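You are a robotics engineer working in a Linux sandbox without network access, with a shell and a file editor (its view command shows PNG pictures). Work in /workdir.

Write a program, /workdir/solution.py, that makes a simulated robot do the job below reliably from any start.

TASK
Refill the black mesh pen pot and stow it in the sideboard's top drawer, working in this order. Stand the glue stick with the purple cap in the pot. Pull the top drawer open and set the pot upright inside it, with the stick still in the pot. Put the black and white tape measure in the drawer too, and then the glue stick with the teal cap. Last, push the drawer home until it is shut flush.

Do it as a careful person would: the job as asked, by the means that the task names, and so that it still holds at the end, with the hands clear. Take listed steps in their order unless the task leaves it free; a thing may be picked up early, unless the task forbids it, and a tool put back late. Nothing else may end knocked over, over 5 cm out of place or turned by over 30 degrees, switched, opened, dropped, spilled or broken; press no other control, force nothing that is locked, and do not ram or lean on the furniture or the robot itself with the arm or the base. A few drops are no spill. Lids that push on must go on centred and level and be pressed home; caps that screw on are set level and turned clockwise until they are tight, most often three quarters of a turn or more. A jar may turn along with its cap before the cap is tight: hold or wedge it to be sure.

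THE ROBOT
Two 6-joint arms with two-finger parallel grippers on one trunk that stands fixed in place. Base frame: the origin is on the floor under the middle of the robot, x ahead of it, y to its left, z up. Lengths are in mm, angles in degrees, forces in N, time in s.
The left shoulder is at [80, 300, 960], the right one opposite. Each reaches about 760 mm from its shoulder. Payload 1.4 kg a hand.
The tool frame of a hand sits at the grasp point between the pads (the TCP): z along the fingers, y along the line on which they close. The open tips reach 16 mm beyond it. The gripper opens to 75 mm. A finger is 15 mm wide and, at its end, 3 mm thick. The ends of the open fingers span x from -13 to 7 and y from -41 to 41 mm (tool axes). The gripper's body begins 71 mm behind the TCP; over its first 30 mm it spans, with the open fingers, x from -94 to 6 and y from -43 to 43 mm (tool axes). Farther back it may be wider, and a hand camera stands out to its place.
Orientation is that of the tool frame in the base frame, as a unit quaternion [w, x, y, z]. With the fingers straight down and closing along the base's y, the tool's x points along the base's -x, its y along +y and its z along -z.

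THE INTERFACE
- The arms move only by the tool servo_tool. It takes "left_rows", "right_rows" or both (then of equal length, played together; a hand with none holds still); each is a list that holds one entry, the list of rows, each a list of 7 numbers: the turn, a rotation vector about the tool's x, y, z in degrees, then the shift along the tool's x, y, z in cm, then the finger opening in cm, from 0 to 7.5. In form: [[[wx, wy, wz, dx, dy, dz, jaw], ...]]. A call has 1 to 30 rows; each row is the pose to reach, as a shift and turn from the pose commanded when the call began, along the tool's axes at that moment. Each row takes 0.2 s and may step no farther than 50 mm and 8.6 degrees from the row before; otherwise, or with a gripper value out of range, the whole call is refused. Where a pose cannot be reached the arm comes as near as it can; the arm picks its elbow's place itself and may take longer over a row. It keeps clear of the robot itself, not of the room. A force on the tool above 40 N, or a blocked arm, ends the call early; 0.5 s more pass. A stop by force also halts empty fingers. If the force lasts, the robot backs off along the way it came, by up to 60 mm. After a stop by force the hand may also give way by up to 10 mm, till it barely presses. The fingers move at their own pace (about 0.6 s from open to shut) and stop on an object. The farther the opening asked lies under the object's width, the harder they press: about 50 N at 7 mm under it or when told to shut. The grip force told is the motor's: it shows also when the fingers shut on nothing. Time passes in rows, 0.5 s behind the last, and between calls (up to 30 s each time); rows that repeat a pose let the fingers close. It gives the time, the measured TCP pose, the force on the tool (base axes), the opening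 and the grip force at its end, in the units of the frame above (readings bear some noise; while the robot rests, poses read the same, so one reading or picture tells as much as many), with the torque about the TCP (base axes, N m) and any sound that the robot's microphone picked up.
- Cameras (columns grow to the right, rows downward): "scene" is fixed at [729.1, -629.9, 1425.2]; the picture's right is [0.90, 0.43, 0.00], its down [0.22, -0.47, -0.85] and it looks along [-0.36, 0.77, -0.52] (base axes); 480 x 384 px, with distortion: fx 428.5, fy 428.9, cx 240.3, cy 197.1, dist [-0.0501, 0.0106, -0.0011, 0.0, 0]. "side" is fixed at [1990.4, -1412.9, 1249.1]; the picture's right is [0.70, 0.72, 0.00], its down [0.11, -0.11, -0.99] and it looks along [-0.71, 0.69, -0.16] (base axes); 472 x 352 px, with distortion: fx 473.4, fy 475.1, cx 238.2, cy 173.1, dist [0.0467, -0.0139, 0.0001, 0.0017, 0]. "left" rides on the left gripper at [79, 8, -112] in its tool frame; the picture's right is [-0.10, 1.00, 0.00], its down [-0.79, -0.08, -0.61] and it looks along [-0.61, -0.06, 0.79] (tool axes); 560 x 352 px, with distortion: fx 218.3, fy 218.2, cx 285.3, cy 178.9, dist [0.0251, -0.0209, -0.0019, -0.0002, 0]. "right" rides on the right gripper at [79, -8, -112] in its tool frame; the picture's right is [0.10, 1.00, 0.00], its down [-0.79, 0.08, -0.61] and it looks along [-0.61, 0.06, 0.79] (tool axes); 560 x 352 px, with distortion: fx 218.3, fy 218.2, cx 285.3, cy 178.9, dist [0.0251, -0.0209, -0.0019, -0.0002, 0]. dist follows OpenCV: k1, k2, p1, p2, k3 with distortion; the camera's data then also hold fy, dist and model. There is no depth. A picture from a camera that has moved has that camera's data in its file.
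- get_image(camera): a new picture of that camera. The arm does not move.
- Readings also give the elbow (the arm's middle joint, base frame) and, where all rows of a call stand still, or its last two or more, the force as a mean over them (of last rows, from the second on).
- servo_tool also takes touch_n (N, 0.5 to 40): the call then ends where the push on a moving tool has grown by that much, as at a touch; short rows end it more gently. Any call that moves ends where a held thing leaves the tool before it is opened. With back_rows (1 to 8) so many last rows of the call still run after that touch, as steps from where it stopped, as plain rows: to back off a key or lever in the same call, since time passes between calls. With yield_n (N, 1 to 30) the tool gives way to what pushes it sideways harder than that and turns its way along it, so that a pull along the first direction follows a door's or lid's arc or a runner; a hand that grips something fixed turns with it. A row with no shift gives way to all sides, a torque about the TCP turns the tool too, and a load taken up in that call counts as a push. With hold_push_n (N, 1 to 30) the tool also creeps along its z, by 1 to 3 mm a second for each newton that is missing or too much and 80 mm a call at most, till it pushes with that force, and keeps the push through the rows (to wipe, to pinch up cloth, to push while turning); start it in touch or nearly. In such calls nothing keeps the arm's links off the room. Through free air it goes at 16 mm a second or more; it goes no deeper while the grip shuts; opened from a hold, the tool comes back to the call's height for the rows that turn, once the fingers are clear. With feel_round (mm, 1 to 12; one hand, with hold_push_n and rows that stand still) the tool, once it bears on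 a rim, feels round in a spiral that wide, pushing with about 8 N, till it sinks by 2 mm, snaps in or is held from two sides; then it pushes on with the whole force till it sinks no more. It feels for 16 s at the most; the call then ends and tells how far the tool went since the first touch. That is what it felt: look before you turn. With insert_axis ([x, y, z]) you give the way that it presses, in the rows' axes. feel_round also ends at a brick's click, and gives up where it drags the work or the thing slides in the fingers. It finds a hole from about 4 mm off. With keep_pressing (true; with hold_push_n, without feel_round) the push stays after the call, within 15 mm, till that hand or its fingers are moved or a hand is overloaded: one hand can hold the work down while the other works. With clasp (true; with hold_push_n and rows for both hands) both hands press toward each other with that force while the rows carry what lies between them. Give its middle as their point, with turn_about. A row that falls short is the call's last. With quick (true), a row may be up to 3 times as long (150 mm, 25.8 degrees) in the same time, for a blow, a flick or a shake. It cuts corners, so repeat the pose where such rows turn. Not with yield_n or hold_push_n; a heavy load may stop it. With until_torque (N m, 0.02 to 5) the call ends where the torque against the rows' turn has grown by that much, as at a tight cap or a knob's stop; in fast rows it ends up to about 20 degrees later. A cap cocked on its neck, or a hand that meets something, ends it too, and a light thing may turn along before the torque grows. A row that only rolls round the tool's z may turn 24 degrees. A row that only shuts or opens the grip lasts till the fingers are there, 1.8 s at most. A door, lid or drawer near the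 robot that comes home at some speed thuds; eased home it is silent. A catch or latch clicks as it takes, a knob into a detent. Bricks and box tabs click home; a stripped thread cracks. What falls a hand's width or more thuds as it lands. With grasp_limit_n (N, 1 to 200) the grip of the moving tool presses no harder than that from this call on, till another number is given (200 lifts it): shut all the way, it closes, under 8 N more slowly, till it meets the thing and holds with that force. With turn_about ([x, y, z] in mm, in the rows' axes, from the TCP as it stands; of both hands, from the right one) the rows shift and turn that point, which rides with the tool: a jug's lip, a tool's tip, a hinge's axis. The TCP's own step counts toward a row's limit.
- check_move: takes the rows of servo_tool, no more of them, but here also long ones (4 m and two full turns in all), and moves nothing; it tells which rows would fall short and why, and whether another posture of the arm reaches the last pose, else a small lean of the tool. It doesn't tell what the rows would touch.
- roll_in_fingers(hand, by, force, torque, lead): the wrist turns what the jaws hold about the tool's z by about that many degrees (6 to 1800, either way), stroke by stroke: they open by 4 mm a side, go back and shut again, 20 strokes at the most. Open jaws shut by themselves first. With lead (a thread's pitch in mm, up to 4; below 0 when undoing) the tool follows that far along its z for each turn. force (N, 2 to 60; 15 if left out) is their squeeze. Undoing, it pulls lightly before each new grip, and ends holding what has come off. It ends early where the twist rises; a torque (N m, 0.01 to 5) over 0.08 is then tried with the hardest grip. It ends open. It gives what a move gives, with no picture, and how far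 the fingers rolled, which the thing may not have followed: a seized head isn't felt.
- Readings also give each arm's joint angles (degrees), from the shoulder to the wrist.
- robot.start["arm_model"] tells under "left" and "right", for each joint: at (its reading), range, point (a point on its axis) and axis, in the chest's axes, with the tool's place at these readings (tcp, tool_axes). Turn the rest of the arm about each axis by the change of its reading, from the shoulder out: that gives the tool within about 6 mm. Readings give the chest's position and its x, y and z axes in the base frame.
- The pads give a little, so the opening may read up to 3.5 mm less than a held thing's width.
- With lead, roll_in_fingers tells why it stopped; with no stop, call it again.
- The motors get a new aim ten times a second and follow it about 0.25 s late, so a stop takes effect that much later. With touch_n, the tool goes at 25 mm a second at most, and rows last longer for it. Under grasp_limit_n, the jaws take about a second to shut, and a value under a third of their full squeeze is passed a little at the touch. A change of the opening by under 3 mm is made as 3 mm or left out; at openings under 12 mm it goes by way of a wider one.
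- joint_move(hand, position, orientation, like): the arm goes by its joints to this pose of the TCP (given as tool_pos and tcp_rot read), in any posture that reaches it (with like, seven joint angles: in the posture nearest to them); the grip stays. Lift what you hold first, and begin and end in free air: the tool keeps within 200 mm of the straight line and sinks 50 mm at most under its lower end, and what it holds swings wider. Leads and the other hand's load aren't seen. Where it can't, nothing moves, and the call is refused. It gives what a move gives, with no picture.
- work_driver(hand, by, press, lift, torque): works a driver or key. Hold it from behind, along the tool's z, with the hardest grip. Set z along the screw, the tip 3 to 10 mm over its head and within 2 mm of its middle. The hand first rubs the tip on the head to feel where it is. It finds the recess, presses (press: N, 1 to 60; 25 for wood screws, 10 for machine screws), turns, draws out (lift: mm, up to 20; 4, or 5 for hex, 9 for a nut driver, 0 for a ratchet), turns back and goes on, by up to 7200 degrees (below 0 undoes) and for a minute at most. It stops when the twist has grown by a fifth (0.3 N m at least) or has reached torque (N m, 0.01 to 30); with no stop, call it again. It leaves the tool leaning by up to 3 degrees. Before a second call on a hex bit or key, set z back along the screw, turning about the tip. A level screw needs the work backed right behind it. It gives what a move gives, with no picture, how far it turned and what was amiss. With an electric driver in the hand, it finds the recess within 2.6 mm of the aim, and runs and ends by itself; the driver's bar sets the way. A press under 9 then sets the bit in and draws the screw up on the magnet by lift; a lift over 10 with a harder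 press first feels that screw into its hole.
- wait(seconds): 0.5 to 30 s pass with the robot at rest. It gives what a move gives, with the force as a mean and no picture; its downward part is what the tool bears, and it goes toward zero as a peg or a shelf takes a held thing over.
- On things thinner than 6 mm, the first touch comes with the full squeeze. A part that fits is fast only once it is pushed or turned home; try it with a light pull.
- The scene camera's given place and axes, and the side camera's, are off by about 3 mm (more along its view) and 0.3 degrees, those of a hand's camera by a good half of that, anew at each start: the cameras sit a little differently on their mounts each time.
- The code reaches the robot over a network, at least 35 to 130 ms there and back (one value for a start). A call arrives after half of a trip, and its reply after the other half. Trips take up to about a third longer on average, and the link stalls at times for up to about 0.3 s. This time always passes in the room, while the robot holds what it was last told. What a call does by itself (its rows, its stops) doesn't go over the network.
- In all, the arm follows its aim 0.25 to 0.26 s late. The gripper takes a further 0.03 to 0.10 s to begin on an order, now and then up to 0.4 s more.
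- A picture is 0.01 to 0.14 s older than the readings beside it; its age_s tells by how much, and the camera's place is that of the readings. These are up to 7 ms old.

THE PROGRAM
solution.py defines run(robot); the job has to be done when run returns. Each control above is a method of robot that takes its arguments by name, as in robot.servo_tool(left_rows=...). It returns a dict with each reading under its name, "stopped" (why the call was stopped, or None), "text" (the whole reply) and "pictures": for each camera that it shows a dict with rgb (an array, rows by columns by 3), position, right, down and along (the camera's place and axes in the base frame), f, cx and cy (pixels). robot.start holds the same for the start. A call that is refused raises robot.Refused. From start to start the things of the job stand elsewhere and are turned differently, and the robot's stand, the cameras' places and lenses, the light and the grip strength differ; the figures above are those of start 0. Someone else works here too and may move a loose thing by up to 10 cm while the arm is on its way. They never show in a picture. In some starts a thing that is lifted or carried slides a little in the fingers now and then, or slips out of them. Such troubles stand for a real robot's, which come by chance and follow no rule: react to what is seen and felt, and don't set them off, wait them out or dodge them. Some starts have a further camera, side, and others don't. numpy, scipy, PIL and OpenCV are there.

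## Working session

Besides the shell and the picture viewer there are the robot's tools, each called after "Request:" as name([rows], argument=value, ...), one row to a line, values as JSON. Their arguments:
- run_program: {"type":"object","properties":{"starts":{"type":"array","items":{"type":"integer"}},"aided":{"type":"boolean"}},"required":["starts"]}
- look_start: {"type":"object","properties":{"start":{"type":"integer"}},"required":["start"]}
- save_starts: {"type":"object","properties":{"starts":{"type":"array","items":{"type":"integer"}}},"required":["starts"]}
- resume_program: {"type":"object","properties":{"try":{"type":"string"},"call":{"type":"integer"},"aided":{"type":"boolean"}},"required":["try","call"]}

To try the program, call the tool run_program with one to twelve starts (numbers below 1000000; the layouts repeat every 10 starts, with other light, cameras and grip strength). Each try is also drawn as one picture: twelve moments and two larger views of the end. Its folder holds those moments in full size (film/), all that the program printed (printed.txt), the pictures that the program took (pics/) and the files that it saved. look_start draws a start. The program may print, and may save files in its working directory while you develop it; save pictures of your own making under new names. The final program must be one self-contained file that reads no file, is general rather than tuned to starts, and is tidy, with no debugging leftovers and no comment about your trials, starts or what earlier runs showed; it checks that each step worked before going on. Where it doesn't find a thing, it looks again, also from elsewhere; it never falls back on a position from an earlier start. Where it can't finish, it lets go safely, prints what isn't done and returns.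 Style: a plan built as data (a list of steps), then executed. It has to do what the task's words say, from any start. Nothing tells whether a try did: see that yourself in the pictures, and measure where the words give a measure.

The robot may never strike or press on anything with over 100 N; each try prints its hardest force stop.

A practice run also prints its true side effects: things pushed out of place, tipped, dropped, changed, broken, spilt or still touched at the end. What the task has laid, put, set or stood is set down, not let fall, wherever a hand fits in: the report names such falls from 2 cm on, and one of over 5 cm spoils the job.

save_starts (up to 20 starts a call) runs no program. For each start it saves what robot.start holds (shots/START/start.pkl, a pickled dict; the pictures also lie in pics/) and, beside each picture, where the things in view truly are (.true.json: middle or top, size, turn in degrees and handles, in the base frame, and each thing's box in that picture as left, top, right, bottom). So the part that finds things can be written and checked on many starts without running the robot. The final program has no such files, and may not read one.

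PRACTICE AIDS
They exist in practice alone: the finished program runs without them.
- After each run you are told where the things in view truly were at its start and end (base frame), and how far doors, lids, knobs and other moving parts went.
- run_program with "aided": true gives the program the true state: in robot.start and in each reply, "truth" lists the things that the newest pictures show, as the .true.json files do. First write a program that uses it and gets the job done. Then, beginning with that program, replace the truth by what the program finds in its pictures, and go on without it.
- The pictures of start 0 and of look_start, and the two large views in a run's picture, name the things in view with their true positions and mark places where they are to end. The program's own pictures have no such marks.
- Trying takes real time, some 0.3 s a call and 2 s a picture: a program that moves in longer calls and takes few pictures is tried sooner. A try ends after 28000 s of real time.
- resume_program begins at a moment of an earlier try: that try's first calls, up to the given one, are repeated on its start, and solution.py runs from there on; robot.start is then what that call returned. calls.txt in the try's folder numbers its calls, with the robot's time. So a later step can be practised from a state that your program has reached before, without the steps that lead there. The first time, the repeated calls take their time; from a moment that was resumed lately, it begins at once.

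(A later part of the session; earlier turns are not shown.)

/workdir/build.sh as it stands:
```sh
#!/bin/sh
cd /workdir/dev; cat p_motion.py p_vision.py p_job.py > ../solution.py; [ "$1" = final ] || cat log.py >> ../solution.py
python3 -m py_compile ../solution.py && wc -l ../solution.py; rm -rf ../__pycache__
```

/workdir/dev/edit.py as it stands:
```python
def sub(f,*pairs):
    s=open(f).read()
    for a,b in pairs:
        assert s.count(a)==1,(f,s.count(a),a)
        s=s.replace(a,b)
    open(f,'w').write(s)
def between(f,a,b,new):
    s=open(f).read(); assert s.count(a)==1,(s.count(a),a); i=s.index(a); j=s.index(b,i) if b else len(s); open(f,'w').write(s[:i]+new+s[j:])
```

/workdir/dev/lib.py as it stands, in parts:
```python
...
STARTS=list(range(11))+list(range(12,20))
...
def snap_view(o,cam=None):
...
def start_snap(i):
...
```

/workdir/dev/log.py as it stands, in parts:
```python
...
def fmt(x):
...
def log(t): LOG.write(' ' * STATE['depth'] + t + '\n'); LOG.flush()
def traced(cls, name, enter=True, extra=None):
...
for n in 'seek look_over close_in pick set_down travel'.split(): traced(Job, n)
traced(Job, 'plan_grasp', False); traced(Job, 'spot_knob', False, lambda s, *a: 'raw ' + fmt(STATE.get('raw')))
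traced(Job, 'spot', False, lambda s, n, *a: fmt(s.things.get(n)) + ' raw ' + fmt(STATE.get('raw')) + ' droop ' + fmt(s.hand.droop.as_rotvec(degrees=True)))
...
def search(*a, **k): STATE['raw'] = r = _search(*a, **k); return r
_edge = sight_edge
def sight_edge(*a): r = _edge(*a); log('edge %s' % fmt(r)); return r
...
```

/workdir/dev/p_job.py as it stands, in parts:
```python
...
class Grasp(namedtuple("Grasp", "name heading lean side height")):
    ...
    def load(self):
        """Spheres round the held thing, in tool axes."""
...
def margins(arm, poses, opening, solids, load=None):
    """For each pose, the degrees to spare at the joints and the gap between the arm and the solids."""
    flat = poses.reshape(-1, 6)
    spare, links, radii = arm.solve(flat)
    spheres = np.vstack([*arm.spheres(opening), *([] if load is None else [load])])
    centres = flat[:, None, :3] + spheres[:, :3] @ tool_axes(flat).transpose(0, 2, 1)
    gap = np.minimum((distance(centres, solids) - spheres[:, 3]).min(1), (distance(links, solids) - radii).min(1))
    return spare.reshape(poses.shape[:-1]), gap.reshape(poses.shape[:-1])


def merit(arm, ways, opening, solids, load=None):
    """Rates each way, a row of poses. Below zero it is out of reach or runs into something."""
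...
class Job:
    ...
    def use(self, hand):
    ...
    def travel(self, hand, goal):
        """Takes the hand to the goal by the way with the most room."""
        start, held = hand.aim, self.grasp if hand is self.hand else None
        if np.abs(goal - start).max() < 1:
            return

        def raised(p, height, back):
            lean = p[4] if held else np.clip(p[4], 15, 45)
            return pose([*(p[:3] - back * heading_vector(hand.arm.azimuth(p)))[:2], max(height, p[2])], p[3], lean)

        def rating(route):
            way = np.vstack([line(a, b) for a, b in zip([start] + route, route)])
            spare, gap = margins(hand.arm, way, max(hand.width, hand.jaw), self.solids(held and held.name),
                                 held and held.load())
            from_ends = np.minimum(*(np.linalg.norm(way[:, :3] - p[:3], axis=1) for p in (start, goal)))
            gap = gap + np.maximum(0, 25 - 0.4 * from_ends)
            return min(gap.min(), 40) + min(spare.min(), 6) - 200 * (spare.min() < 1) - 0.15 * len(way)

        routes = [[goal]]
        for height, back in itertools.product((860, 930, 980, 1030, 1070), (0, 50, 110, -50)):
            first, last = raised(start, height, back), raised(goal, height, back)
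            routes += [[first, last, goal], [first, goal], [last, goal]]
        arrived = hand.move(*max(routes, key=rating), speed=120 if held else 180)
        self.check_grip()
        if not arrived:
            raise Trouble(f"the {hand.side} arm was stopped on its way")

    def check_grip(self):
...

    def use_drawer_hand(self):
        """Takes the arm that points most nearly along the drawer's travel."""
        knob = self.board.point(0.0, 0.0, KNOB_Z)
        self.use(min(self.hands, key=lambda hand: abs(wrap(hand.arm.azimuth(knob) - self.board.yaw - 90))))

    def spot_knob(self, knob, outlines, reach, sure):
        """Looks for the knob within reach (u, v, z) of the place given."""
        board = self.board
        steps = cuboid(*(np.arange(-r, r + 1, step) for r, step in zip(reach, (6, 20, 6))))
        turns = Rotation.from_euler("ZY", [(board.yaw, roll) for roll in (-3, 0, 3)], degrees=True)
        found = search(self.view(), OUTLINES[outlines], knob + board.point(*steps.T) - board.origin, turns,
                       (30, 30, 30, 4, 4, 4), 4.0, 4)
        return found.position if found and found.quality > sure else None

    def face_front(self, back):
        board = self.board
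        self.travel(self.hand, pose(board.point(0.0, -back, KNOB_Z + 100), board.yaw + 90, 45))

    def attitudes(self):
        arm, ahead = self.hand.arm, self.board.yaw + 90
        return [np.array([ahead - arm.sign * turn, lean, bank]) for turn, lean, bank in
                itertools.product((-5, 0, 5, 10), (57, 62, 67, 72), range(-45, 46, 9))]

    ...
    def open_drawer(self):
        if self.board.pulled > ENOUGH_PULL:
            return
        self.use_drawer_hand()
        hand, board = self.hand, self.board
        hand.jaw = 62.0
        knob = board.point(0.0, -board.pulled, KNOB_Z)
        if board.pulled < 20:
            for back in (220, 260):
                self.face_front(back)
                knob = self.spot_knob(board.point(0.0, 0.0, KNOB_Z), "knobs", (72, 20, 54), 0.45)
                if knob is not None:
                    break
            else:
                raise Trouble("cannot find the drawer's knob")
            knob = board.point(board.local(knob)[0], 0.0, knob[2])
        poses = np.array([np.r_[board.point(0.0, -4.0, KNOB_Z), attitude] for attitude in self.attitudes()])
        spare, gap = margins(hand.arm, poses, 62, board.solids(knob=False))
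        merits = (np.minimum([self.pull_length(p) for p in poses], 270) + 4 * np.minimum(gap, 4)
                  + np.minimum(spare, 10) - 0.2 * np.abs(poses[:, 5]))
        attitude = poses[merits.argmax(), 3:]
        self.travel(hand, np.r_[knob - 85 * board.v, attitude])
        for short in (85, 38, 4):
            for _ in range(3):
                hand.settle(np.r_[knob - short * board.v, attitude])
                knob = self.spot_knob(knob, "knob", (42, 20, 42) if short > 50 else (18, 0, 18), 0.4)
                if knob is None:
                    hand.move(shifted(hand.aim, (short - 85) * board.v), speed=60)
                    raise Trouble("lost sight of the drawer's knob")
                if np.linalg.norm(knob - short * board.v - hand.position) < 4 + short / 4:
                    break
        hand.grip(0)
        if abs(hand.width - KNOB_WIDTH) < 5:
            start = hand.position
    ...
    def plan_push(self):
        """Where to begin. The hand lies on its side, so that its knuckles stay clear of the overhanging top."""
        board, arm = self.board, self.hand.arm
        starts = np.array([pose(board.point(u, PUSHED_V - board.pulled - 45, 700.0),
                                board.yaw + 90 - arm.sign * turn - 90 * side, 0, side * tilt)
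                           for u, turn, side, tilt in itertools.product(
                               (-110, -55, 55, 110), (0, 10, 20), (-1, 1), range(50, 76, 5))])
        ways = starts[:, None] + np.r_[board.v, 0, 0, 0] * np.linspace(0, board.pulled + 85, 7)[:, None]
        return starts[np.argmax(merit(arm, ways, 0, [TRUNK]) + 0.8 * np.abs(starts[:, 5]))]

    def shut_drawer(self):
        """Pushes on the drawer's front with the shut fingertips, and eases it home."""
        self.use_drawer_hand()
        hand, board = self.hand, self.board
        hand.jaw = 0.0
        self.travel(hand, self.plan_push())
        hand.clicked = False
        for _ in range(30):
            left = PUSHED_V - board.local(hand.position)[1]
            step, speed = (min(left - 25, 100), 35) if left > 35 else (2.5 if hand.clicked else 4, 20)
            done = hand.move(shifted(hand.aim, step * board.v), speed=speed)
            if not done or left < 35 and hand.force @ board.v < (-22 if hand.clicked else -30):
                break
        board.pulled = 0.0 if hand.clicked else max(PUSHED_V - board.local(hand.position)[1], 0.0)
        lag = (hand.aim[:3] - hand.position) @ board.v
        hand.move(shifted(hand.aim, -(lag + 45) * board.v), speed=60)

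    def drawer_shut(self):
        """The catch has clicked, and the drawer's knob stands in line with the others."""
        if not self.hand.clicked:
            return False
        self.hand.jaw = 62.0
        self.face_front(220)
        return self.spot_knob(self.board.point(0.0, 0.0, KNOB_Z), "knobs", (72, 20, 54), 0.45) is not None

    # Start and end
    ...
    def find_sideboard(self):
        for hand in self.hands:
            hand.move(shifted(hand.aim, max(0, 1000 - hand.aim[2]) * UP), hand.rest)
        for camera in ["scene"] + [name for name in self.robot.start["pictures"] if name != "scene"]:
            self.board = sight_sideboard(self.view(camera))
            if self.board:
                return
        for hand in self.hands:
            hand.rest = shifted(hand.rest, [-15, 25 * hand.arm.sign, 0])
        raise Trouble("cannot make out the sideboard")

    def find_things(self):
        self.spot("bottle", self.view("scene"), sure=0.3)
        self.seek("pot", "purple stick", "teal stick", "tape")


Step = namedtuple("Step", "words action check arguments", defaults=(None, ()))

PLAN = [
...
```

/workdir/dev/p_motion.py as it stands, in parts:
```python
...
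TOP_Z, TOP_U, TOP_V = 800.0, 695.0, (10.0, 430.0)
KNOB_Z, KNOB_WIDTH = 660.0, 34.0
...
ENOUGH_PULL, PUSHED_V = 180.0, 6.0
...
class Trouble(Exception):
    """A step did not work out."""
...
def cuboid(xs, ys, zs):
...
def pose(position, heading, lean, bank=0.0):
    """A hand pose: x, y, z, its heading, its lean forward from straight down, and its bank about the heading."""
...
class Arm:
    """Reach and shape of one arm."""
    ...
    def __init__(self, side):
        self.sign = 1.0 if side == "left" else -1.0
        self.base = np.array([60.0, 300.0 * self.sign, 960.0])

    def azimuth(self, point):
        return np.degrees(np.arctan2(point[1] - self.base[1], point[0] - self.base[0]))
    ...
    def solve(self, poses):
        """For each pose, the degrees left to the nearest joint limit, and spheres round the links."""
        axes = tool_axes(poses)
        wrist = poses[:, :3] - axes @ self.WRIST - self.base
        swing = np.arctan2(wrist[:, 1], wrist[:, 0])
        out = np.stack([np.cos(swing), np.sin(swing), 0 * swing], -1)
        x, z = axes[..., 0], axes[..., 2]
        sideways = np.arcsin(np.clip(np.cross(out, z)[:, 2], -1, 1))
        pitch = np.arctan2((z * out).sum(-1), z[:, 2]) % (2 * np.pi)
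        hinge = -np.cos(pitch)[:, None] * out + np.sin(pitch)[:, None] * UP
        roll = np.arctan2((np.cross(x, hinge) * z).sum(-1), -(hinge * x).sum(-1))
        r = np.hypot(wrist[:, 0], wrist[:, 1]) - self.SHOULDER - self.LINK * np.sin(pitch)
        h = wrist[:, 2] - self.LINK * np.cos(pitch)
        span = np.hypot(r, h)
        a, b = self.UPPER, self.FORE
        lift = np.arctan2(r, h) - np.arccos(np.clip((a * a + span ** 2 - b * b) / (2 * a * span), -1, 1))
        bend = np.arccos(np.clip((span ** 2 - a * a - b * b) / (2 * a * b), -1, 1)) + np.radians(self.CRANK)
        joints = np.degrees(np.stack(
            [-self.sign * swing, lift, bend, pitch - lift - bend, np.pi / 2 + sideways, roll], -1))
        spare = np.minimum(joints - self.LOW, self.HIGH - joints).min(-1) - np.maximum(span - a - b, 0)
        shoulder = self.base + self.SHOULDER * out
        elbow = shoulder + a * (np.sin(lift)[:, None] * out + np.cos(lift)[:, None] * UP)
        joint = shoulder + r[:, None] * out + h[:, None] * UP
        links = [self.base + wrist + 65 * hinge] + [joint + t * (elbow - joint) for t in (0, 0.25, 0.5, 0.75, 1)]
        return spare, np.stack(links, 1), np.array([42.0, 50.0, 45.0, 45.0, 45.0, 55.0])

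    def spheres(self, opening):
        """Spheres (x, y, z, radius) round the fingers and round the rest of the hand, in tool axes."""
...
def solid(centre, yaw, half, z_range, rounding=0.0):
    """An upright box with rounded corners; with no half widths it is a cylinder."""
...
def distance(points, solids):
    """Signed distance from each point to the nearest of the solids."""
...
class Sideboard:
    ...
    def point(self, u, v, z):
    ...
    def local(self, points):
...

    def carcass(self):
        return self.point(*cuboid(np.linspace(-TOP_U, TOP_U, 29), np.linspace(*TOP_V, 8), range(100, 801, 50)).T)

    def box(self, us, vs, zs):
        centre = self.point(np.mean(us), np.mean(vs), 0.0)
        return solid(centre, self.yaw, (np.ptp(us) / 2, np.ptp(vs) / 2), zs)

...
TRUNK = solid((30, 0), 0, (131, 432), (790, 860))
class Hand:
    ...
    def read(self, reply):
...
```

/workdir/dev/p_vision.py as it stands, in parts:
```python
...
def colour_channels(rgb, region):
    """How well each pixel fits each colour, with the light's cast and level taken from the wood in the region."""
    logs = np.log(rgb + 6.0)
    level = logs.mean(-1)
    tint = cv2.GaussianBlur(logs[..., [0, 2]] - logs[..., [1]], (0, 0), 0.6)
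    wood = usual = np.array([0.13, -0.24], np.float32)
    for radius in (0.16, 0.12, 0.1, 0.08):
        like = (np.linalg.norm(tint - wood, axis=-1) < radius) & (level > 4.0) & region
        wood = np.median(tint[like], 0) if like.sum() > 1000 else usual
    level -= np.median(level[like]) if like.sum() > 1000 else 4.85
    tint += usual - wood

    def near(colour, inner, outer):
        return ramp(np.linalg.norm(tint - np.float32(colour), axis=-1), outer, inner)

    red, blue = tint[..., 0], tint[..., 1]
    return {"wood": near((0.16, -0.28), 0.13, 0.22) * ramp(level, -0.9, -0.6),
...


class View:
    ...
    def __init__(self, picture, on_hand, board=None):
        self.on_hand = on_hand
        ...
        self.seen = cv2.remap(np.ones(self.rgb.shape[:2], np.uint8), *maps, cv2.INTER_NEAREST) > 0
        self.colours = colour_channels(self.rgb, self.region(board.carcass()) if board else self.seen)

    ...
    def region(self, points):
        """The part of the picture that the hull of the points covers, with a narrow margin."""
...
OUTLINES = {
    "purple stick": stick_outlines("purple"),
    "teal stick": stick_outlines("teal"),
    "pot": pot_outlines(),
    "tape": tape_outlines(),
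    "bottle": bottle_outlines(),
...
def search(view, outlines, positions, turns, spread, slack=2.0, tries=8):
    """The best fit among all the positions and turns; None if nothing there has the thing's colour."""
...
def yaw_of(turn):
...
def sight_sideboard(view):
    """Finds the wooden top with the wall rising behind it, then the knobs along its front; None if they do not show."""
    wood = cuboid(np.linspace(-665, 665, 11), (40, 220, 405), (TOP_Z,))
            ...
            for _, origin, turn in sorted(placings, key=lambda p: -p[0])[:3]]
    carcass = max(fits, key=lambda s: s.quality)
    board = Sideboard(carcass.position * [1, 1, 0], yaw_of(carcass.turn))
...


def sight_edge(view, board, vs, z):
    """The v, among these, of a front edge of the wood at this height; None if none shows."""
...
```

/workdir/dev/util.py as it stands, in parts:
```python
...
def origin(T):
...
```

```bash
cd /workdir/dev && python3 - <<'E'
from edit import *
sub('p_vision.py',
('''    wood = usual = np.array([0.13, -0.24], np.float32)
    for radius in (0.16, 0.12, 0.1, 0.08):
''','''    wood = usual = np.array([0.13, -0.24], np.float32)
    for radius in (0.16 if region.mean() > 0.9 else 0.22, 0.16, 0.12, 0.1, 0.08):
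'''),
('''self.region(board.carcass()) if board else self.seen)''','''self.region(board.wood(self.origin)) if board else self.seen)'''),
('''    """Finds the wooden top with the wall rising behind it, then the knobs along its front; None if they do not show."""''',
'''    """Finds the wooden top with the wall rising behind it and the room beyond its ends."""'''))
between('p_vision.py','    carcass = max(fits','def sight_edge','''    best = max(fits, key=lambda s: s.quality)
    return Sideboard(best.position * [1, 1, 0], yaw_of(best.turn)) if best.quality > 0.25 else None


def sight_knobs(view, board, outlines, near, reach, sure):
    """Looks for the top drawer's knob within reach (u, v, z) of the place given."""
    steps = cuboid(*(np.arange(-r, r + 1, step) for r, step in zip(reach, (6, 20 if view.on_hand else 6, 6))))
    rolls, spread = ((-3, 0, 3), (30, 30, 30, 4, 4, 4)) if view.on_hand else ((0,), (20, 20, 2, 0.3, 0.3, 1))
    turns = Rotation.from_euler("ZY", [(board.yaw, roll) for roll in rolls], degrees=True)
    found = search(view, OUTLINES[outlines], near + board.point(*steps.T) - board.origin, turns, spread, 4.0, 4)
    return found.position if found and found.quality > sure else None


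''')
between('p_motion.py','    def carcass(self):','    def box(self','''    def wood(self, eye):
        """Points that span the top, and the front too if the eye is low."""
        heights = [TOP_Z] if eye[2] > TOP_Z + 100 else np.arange(100, TOP_Z + 1, 50)
        return self.point(*cuboid(np.linspace(-TOP_U, TOP_U, 29), np.linspace(*TOP_V, 8), heights).T)

''')
sub('p_motion.py',
('''        self.base = np.array([60.0, 300.0 * self.sign, 960.0])
''','''        self.base = np.array([60.0, 300.0 * self.sign, 960.0])
        self.unreached = []
'''),
('''        shoulder = self.base + self.SHOULDER * out
''','''        for p in self.unreached:
            spare = np.minimum(spare, np.abs((poses - p) / [4, 4, 4, 1, 1, 1]).max(1) - 5)
        shoulder = self.base + self.SHOULDER * out
'''))
sub('p_job.py',
('''    gap = np.minimum((distance(centres, solids) - spheres[:, 3]).min(1), (distance(links, solids) - radii).min(1))
''','''    shoulder = solid(arm.base, 0, (0, 0), (800, 1030), 62)
    gap = np.minimum((distance(centres, solids + [shoulder]) - spheres[:, 3]).min(1),
                     (distance(links, solids) - radii).min(1))
'''),
('''        if not arrived:
''','''        if not arrived:
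            hand.arm.unreached.append(goal)
'''))
between('p_job.py','    def use_drawer_hand','    def attitudes','''    def use_drawer_hand(self):
        """Takes the arm that has the most room in front of the sideboard."""
        self.use(min(self.hands, key=lambda hand: self.board.local(hand.arm.base)[1]))

    def spot_knobs(self, reach):
        """Finds the shut drawer's knob among the others, from one place or another in front of them."""
        hand, board = self.hand, self.board
        hand.jaw = 62.0
        for u, back in ((0, 220), (90, 250), (-90, 190)):
            self.travel(hand, pose(board.point(u, -back, KNOB_Z + 100), board.yaw + 90, 45))
            knob = sight_knobs(self.view(), board, "knobs", board.point(0.0, 0.0, KNOB_Z), (reach, 20, 54), 0.45)
            if knob is not None:
                return knob
        raise Trouble("cannot make out the knobs of the shut sideboard")

''')
between('p_job.py','''        hand.jaw = 62.0
        knob = board.point(0.0, -board.pulled, KNOB_Z)''','        poses = np.array([np.r_[board.point(0.0, -4.0','''        knob = board.point(0.0, -board.pulled, KNOB_Z) if board.pulled > 20 else self.spot_knobs(72)
        hand.jaw = 62.0
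''')
sub('p_job.py',
('''knob = self.spot_knob(knob, "knob", (42, 20, 42) if short > 50 else (18, 0, 18), 0.4)''','''knob = sight_knobs(self.view(), board, "knob", knob, (42, 40, 42) if short > 50 else (18, 0, 18), 0.4)'''),
('''        if not self.hand.clicked:
            return False
        self.hand.jaw = 62.0
        self.face_front(220)
        return self.spot_knob(self.board.point(0.0, 0.0, KNOB_Z), "knobs", (72, 20, 54), 0.45) is not None
''','''        return self.hand.clicked and self.spot_knobs(72) is not None
'''))
between('p_job.py','''        for camera in ["scene"] +''','    def find_things','''        for camera in ["scene"] + [name for name in self.robot.start["pictures"] if name != "scene"]:
            view = self.view(camera)
            board = self.board = sight_sideboard(view)
            if board:
                break
        else:
            raise Trouble("cannot make out the sideboard")
        knob = sight_knobs(view, board, "knobs", board.point(0.0, 0.0, KNOB_Z), (TOP_U, 24, 0), 0.4)
        if knob is None:
            self.use_drawer_hand()
            board.origin = board.point(board.local(self.hand.arm.base)[0] + 80, 0.0, 0.0)
            knob = board.point(board.local(self.spot_knobs(450))[0], 0.0, 0.0)
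        board.origin = knob * [1, 1, 0]

''')
between('p_job.py','''        starts = np.array([pose(board.point(u, PUSHED_V''','    def shut_drawer','''        starts = np.array([pose(board.point(-arm.sign * u, PUSHED_V - board.pulled - 45, z),
                                board.yaw + 90 + arm.sign * (90 - turn), 0, -arm.sign * tilt)
                           for u, z, turn, tilt in itertools.product(
                               (55, 110, 150), (700, 730), (0, 10, 15, 20), range(50, 81, 5))])
        ways = starts[:, None] + np.r_[board.v, 0, 0, 0] * np.linspace(0, board.pulled + 75, 7)[:, None]
        return starts[np.argmax(merit(arm, ways, 0, [TRUNK]) + 1.2 * np.abs(starts[:, 5]))]

''')
sub('log.py',("; traced(Job, 'spot_knob', False, lambda s, *a: 'raw ' + fmt(STATE.get('raw')))",""),
("_edge = sight_edge","_knobs = sight_knobs\ndef sight_knobs(*a): r = _knobs(*a); log('knob %s raw %s' % (fmt(r), fmt(STATE.get('raw')))); return r\n_edge = sight_edge"))
E
cat > fake.py <<'E'
from lib import *
import lib
exec(compile(open('/workdir/dev/p_job.py').read(),'p_job','exec'),globals())
def fake_job(origin,pulled=0.,things={},yaw=-45.):
    st=pickle.load(open('/workdir/shots/0/start.pkl','rb')); r=type('R',(),dict(start=st,Refused=Exception)); j=Job(r)
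    j.board=Sideboard(np.r_[origin[:2],0.],yaw,pulled); j.things=dict(things); return j
E
cat > t3.py <<'E'
from fake import *
for O in ((565,70),(529,105),(494,140),(565,140)):
  for pulled in (200,250,275,308):
    j=fake_job(O,pulled); j.hand=j.hands[1]; s=j.plan_push(); b=j.board
    way=s+np.r_[b.v,0,0,0]*np.linspace(0,pulled+75,7)[:,None]; sp,gap=margins(j.hand.arm,way,0,[TRUNK]); print(O,pulled,b.local(s[:3]),s[3:],'spare %.0f gap %.0f'%(sp.min(),gap.min()))
A=Arm('right'); print(margins(A,np.array([[382.8,-121.4,700,144.9,0,-55],[374.7,-144.5,730,140,0,-50]]),0,[TRUNK]))
A=Arm('left'); print(margins(A,np.array([[226.3,373.6,945,45,33,0],[270,390,1040,20,20,0]]),72,[TRUNK]))
for i in STARTS:
    v=snap_view(start_snap(i),'scene'); print(i,v.origin, end=' ')
E
python3 t3.py
```

```text
(565, 70) 200 [  55. -239.  730.] [-30.   0.  75.] spare 13 gap 116
(565, 70) 250 [  55. -289.  730.] [-30.   0.  75.] spare 13 gap 85
(565, 70) 275 [  55. -314.  730.] [-30.   0.  75.] spare 12 gap 72
(565, 70) 308 [  55. -347.  730.] [-30.   0.  75.] spare 12 gap 57
(529, 105) 200 [ 110. -239.  730.] [-30.   0.  75.] spare 14 gap 119
(529, 105) 250 [ 110. -289.  730.] [-30.   0.  75.] spare 14 gap 89
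(529, 105) 275 [ 110. -314.  730.] [-30.   0.  75.] spare 14 gap 76
(529, 105) 308 [ 110. -347.  730.] [-30.   0.  75.] spare 14 gap 60
(494, 140) 200 [ 150. -239.  730.] [-30.   0.  75.] spare 12 gap 112
(494, 140) 250 [ 150. -289.  730.] [-30.   0.  75.] spare 11 gap 81
(494, 140) 275 [ 150. -314.  730.] [-30.   0.  75.] spare 11 gap 68
(494, 140) 308 [ 150. -347.  730.] [-30.   0.  75.] spare 11 gap 54
(565, 140) 200 [  55. -239.  730.] [-45.   0.  65.] spare 11 gap 86
(565, 140) 250 [  55. -289.  730.] [-45.   0.  60.] spare 11 gap 58
(565, 140) 275 [  55. -314.  730.] [-45.   0.  60.] spare 9 gap 40
(565, 140) 308 [  55. -347.  730.] [-45.   0.  60.] spare 4 gap 18
(array([ 4. , 10.1]), array([5.2, 5.9]))
(array([33.2, 16.1]), array([-15.2,  82.4]))
0 [ 729.1 -629.9 1425.2] 1 [ 312.8 -365.2 1684.2] 2 [ 704.5 -474.7 1485. ] 3 [ 792.3 -499.3 1454.7] 4 [ 547.2 -922.6 1598. ] 5 [ 224.8 -406.4 1646.2] 6 [-687.8  349.1 1729.4] 7 [ 775.1 -429.7 1527.8] 8 [ 740.9 -540.4 1368.2] 9 [ 987.9 -358.9 1431.5] 10 [ 161.2 -863.2 1683. ] 12 [ 718.3 -502.6 1439.9] 13 [ 695.7 -361.1 1646.3] 14 [ 380.9 -372.5 1697. ] 15 [ 737.3 -394.6 1568. ] 16 [ 910.  -489.3 1878.1] 17 [ 985.4 -754.2 2210.4] 18 [ 967.6 -741.3 1568.7] 19 [ 756.3 -258.5 1687.3] 
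```

```bash
cd /workdir && cat build.sh && ./build.sh && wc -l solution.py dev/*.py && cat dev/p_motion.py
```

```text
#!/bin/sh
cd /workdir/dev; cat p_motion.py p_vision.py p_job.py > ../solution.py; [ "$1" = final ] || cat log.py >> ../solution.py
python3 -m py_compile ../solution.py && wc -l ../solution.py; rm -rf ../__pycache__
1219 ../solution.py
  1219 solution.py
    61 dev/base.py
    53 dev/calib.py
    30 dev/cols.py
     7 dev/crops.py
    14 dev/data.py
    15 dev/dbg.py
    21 dev/e1.py
    33 dev/e2.py
   155 dev/e3.py
     8 dev/edit.py
     6 dev/fake.py
    18 dev/g1.py
    31 dev/g2.py
    20 dev/knobs1.py
    45 dev/lib.py
    68 dev/log.py
     7 dev/m.py
     5 dev/mkresume.py
    10 dev/ortho.py
   580 dev/p_job.py
   277 dev/p_motion.py
   294 dev/p_vision.py
    19 dev/pull.py
    11 dev/push.py
    13 dev/resume_tail.py
    16 dev/show.py
     8 dev/snaps.py
    21 dev/t1.py
     8 dev/t2.py
     9 dev/t3.py
     9 dev/t_board.py
    15 dev/t_btn.py
    13 dev/t_edge.py
    13 dev/t_fp.py
    19 dev/t_hand.py
    18 dev/t_in.py
    16 dev/t_knob.py
    16 dev/t_scene.py
    22 dev/t_shape.py
    33 dev/util.py
  3256 total
import itertools
from collections import namedtuple
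from dataclasses import dataclass

import cv2
import numpy as np
from scipy.ndimage import map_coordinates
from scipy.spatial.transform import Rotation

UP = np.array([0.0, 0.0, 1.0])

# The sideboard, in its own axes: u to the right along its front, v into it and z up,
# from the floor under the knob of the shut top drawer.
TOP_Z, TOP_U, TOP_V = 800.0, 695.0, (10.0, 430.0)
KNOB_Z, KNOB_WIDTH = 660.0, 34.0
FLOOR_Z, INSIDE_U, INSIDE_V = 576.0, 185.0, (54.0, 373.0)

STICK_R, STICK_H, CAP_Z = 12.3, 97.0, 58.0
POT_R, POT_H, POT_FLOOR = 39.0, 98.0, 4.0

ENOUGH_PULL, PUSHED_V = 180.0, 6.0
CAMERA = np.array([79.0, 0.0, -112.0])


class Trouble(Exception):
    """A step did not work out."""


def heading_vector(degrees):
    return np.array([np.cos(np.radians(degrees)), np.sin(np.radians(degrees)), 0.0])


def wrap(degrees):
    return (degrees + 180.0) % 360.0 - 180.0


def ring(radius, *heights, count=24):
    return np.array([radius * heading_vector(a) + z * UP for z in heights for a in np.arange(count) * 360 / count])


def cuboid(xs, ys, zs):
    return np.array(list(itertools.product(xs, ys, zs)), float).reshape(-1, 3)


def pose(position, heading, lean, bank=0.0):
    """A hand pose: x, y, z, its heading, its lean forward from straight down, and its bank about the heading."""
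    return np.array([*position, heading, lean, bank], float)


def shifted(p, shift):
    return np.r_[p[:3] + shift, p[3:]]


def tool_axes(poses):
    """The tool's axes, as the columns of a matrix, for one pose or many."""
    return Rotation.from_euler("ZXY", poses[..., [3, 5, 4]] * [1, 1, -1] + [0, 0, 180], degrees=True).as_matrix()


def line(start, end, step=20.0, turn=5.0):
    """Poses on the way from start to end, without the start."""
    count = np.ceil(max(np.linalg.norm(end[:3] - start[:3]) / step, np.abs(end[3:] - start[3:]).max() / turn, 1))
    return start + np.arange(1, count + 1)[:, None] / count * (end - start)


class Arm:
    """Reach and shape of one arm."""

    WRIST = np.array([43.9, 0.0, 166.3])
    UPPER, FORE, LINK, SHOULDER, CRANK = 264.0, 252.3, 74.0, 20.0, 13.75
    LOW = np.array([-148.0, -88.0, 25.0, -88.0, 2.0, -118.0])
    HIGH = np.array([173.0, 118.0, 175.0, 88.0, 178.0, 118.0])

    def __init__(self, side):
        self.sign = 1.0 if side == "left" else -1.0
        self.base = np.array([60.0, 300.0 * self.sign, 960.0])
        self.unreached = []

    def azimuth(self, point):
        return np.degrees(np.arctan2(point[1] - self.base[1], point[0] - self.base[0]))

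    def unwound(self, heading, point):
        """The same heading, within half a turn of the arm's direction to the point."""
        return self.azimuth(point) + wrap(heading - self.azimuth(point))

    def solve(self, poses):
        """For each pose, the degrees left to the nearest joint limit, and spheres round the links."""
        axes = tool_axes(poses)
        wrist = poses[:, :3] - axes @ self.WRIST - self.base
        swing = np.arctan2(wrist[:, 1], wrist[:, 0])
        out = np.stack([np.cos(swing), np.sin(swing), 0 * swing], -1)
        x, z = axes[..., 0], axes[..., 2]
        sideways = np.arcsin(np.clip(np.cross(out, z)[:, 2], -1, 1))
        pitch = np.arctan2((z * out).sum(-1), z[:, 2]) % (2 * np.pi)
        hinge = -np.cos(pitch)[:, None] * out + np.sin(pitch)[:, None] * UP
        roll = np.arctan2((np.cross(x, hinge) * z).sum(-1), -(hinge * x).sum(-1))
        r = np.hypot(wrist[:, 0], wrist[:, 1]) - self.SHOULDER - self.LINK * np.sin(pitch)
        h = wrist[:, 2] - self.LINK * np.cos(pitch)
        span = np.hypot(r, h)
        a, b = self.UPPER, self.FORE
        lift = np.arctan2(r, h) - np.arccos(np.clip((a * a + span ** 2 - b * b) / (2 * a * span), -1, 1))
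        bend = np.arccos(np.clip((span ** 2 - a * a - b * b) / (2 * a * b), -1, 1)) + np.radians(self.CRANK)
        joints = np.degrees(np.stack(
            [-self.sign * swing, lift, bend, pitch - lift - bend, np.pi / 2 + sideways, roll], -1))
        spare = np.minimum(joints - self.LOW, self.HIGH - joints).min(-1) - np.maximum(span - a - b, 0)
        for p in self.unreached:
            spare = np.minimum(spare, np.abs((poses - p) / [4, 4, 4, 1, 1, 1]).max(1) - 5)
        shoulder = self.base + self.SHOULDER * out
        elbow = shoulder + a * (np.sin(lift)[:, None] * out + np.cos(lift)[:, None] * UP)
        joint = shoulder + r[:, None] * out + h[:, None] * UP
        links = [self.base + wrist + 65 * hinge] + [joint + t * (elbow - joint) for t in (0, 0.25, 0.5, 0.75, 1)]
        return spare, np.stack(links, 1), np.array([42.0, 50.0, 45.0, 45.0, 45.0, 55.0])

    def spheres(self, opening):
        """Spheres (x, y, z, radius) round the fingers and round the rest of the hand, in tool axes."""
        finger = [(-2, 2, 8, 9), (-16, 4, -10, 13), (0, 4, -10, 8), (-5, 11, -35, 13), (-35, 11, -38, 15)]
        knuckle = [(-10, 21, -66, 17), (-44, 21, -66, 17), (-76, 21, -76, 17)]
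        fingers, body = ([(x, s * (opening / 2 + y), z, r) for x, y, z, r in part for s in (-1, 1)]
                         for part in (finger, knuckle))
        body += [(x, y, -90, 25) for x in (-20, -68) for y in (-25, 25)]
        body += [(-44, 0, -125, 36), (-44, 0, -166, 40), (82, 8 * self.sign, -116, 22), (40, 0, -125, 12)]
        return np.array(fingers, float), np.array(body, float)


def solid(centre, yaw, half, z_range, rounding=0.0):
    """An upright box with rounded corners; with no half widths it is a cylinder."""
    return [centre[0], centre[1], np.radians(yaw), half[0], half[1], rounding, *z_range]


def distance(points, solids):
    """Signed distance from each point to the nearest of the solids."""
    nearest = np.full(points.shape[:-1], np.inf)
    for x, y, yaw, half_a, half_b, rounding, low, high in solids:
        dx, dy = points[..., 0] - x, points[..., 1] - y
        a = np.abs(dx * np.cos(yaw) + dy * np.sin(yaw)) - half_a
        b = np.abs(dy * np.cos(yaw) - dx * np.sin(yaw)) - half_b
        flat = np.hypot(np.maximum(a, 0), np.maximum(b, 0)) + np.minimum(np.maximum(a, b), 0) - rounding
        tall = np.maximum(low - points[..., 2], points[..., 2] - high)
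        gap = np.hypot(np.maximum(flat, 0), np.maximum(tall, 0)) + np.minimum(np.maximum(flat, tall), 0)
        nearest = np.minimum(nearest, gap)
    return nearest


@dataclass
class Sideboard:
    origin: np.ndarray
    yaw: float
    pulled: float = 0.0

    @property
    def u(self):
        return heading_vector(self.yaw)

    @property
    def v(self):
        return heading_vector(self.yaw + 90)

    def point(self, u, v, z):
        return self.origin + np.multiply.outer(u, self.u) + np.multiply.outer(v, self.v) + np.multiply.outer(z, UP)

    def local(self, points):
        return (points - self.origin) @ np.stack([self.u, self.v, UP], 1)

    def wood(self, eye):
        """Points that span the top, and the front too if the eye is low."""
        heights = [TOP_Z] if eye[2] > TOP_Z + 100 else np.arange(100, TOP_Z + 1, 50)
        return self.point(*cuboid(np.linspace(-TOP_U, TOP_U, 29), np.linspace(*TOP_V, 8), heights).T)

    def box(self, us, vs, zs):
        centre = self.point(np.mean(us), np.mean(vs), 0.0)
        return solid(centre, self.yaw, (np.ptp(us) / 2, np.ptp(vs) / 2), zs)

    def solids(self, knob=True):
        """The carcass with the wall behind it, and the drawer's front, rim, rails and knob."""
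        out = self.pulled
        parts = [self.box((-TOP_U, TOP_U), TOP_V, (775, TOP_Z)),
                 self.box((-3000, 3000), (TOP_V[1] + 5, 900), (0, 3000)),
                 self.box((-228, 228), (22 - out, 42 - out), (543, 777)),
                 self.box((-200, 200), (42 - out, INSIDE_V[0] - out), (543, 690)),
                 self.box((-TOP_U, TOP_U), (22, TOP_V[1]), (0, 543))]
        for s in (-1, 1):
            parts += [self.box((s * INSIDE_U, s * 200), (42 - out, 22), (543, 722)),
                      self.box((s * 200, s * TOP_U), (22, TOP_V[1]), (0, 775))]
        return parts + ([self.box((-17, 17), (-9 - out, 22 - out), (KNOB_Z - 17, KNOB_Z + 17))] if knob else [])


TRUNK = solid((30, 0), 0, (131, 432), (790, 860))


class Hand:
    """Drives one hand through poses and keeps its readings."""

    def __init__(self, robot, side):
        self.robot, self.side, self.arm = robot, side, Arm(side)
        self.clicked = False
        self.droop = Rotation.identity()
        self.read(robot.start)
        self.jaw = min(self.width, 75.0)
        self.take_reading_as_aim()
        self.rest = pose((270, 390 * self.arm.sign, 1040), 20 * self.arm.sign, 20)

    def read(self, reply):
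        w, x, y, z = reply[self.side + "_tcp_rot"]
        self.axes = Rotation.from_quat([x, y, z, w]).as_matrix()
        self.position = np.array(reply[self.side + "_tool_pos"], float)
        self.force = np.array(reply[self.side + "_ft_force"], float)
        self.width = reply[self.side + "_grip_width"]
        self.clicked |= "click" in reply.get("heard", "")

    def take_reading_as_aim(self):
        heading, bank, pitch = Rotation.from_matrix(self.axes).as_euler("ZXY", degrees=True)
        self.aim = pose(self.position, self.arm.unwound(heading, self.position), wrap(180 - pitch), bank)
        self.aim_axes = self.axes

    def play(self, poses):
        """Runs through the poses, one a row. Tells whether the hand got through unstopped."""
        for chunk in np.array_split(poses, np.ceil(len(poses) / 30)):
            turns = Rotation.from_matrix(self.aim_axes.T @ tool_axes(chunk)).as_rotvec(degrees=True)
            shifts = (chunk[:, :3] - self.aim[:3]) @ self.aim_axes / 10
            rows = np.c_[turns, shifts, np.full(len(chunk), self.jaw / 10)].tolist()
            reply = self.robot.servo_tool(**{self.side + "_rows": [rows]})
            self.read(reply)
            self.aim, self.aim_axes = chunk[-1].copy(), tool_axes(chunk[-1])
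            twist = np.degrees(Rotation.from_matrix(self.aim_axes.T @ self.axes).magnitude())
            give = 24 + 2 * np.linalg.norm(self.force)
            if reply["stopped"] or np.linalg.norm(self.position - self.aim[:3]) > give or twist > give / 3:
                self.take_reading_as_aim()
                return False
        return True

    def move(self, *waypoints, speed=180.0):
        """Goes through the waypoints at so many mm a second, starting and ending gently."""
        knots = np.array([self.aim, *waypoints])
        legs = np.diff(knots, axis=0)
        rows = np.maximum(np.linalg.norm(legs[:, :3], axis=1) / (0.2 * speed),
                          np.linalg.norm(legs[:, 3:], axis=1) / min(6.5, speed / 20))
        marks = np.r_[0, np.cumsum(rows + 1e-6)]
        count = int(np.ceil(marks[-1])) + (2 if marks[-1] > 1 else 0)
        pace = np.minimum(1.0, np.minimum(np.arange(1, count + 1), np.arange(count, 0, -1)) * 0.35)
        times = np.cumsum(pace) / pace.sum() * marks[-1]
        poses = np.stack([np.interp(times, marks, column) for column in knots.T], 1)
        return self.play(np.vstack([poses, poses[-1]]))

    def settle(self, goal, speed=60.0, within=2.5):
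        """Goes to the goal and takes out what the soft joints leave short of it."""
        done = self.move(goal, speed=speed)
        for _ in range(2):
            short = goal[:3] - self.position
            if not done or np.linalg.norm(short) < within or np.linalg.norm(short) > 15:
                break
            done = self.move(shifted(self.aim, short))
        return done and np.linalg.norm(goal[:3] - self.position) < 10

    def grip(self, opening):
        self.jaw = opening
        return self.play(np.tile(self.aim, (4, 1)))

    def correction(self):
        """The turn from the hand's attitude as it reads to its attitude as the camera has shown it."""
        return Rotation.from_matrix(self.axes @ self.droop.as_matrix() @ self.axes.T)

    def correct(self, turn):
        self.droop = Rotation.from_matrix(self.axes.T @ turn.as_matrix() @ self.axes) * self.droop

    def hulls(self, with_arm):
        """Point sets whose hulls cover the fingers and the gripper's body, and the rest of the arm if asked."""
        half = self.width / 2
        parts = [np.vstack([cuboid(xs, (s * (half - 0.5), s * (half + thick)), (z,))
                            for xs, thick, z in (((-10, 8), 4, 17), ((-78, 8), 38, -58), ((-78, 8), 20, -75))])
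                 for s in (-1, 1)] + [cuboid((-94, 8), (-52, 52), (-66, -110))]
        if with_arm:
            parts += [cuboid((-90, 0), (-45, 45), (-100, -210)), cuboid((0, 105), (-30, 30), (-95, -140))]
        parts = [self.position + part @ self.axes.T for part in parts]
        if with_arm:
            joints = np.vstack([self.arm.solve(self.aim[None])[1][0], self.arm.base])
            cube = cuboid(*[(-40, 40)] * 3)
            parts += [np.vstack([a + cube, b + cube]) for a, b in zip(joints, joints[1:])]
        return parts
```

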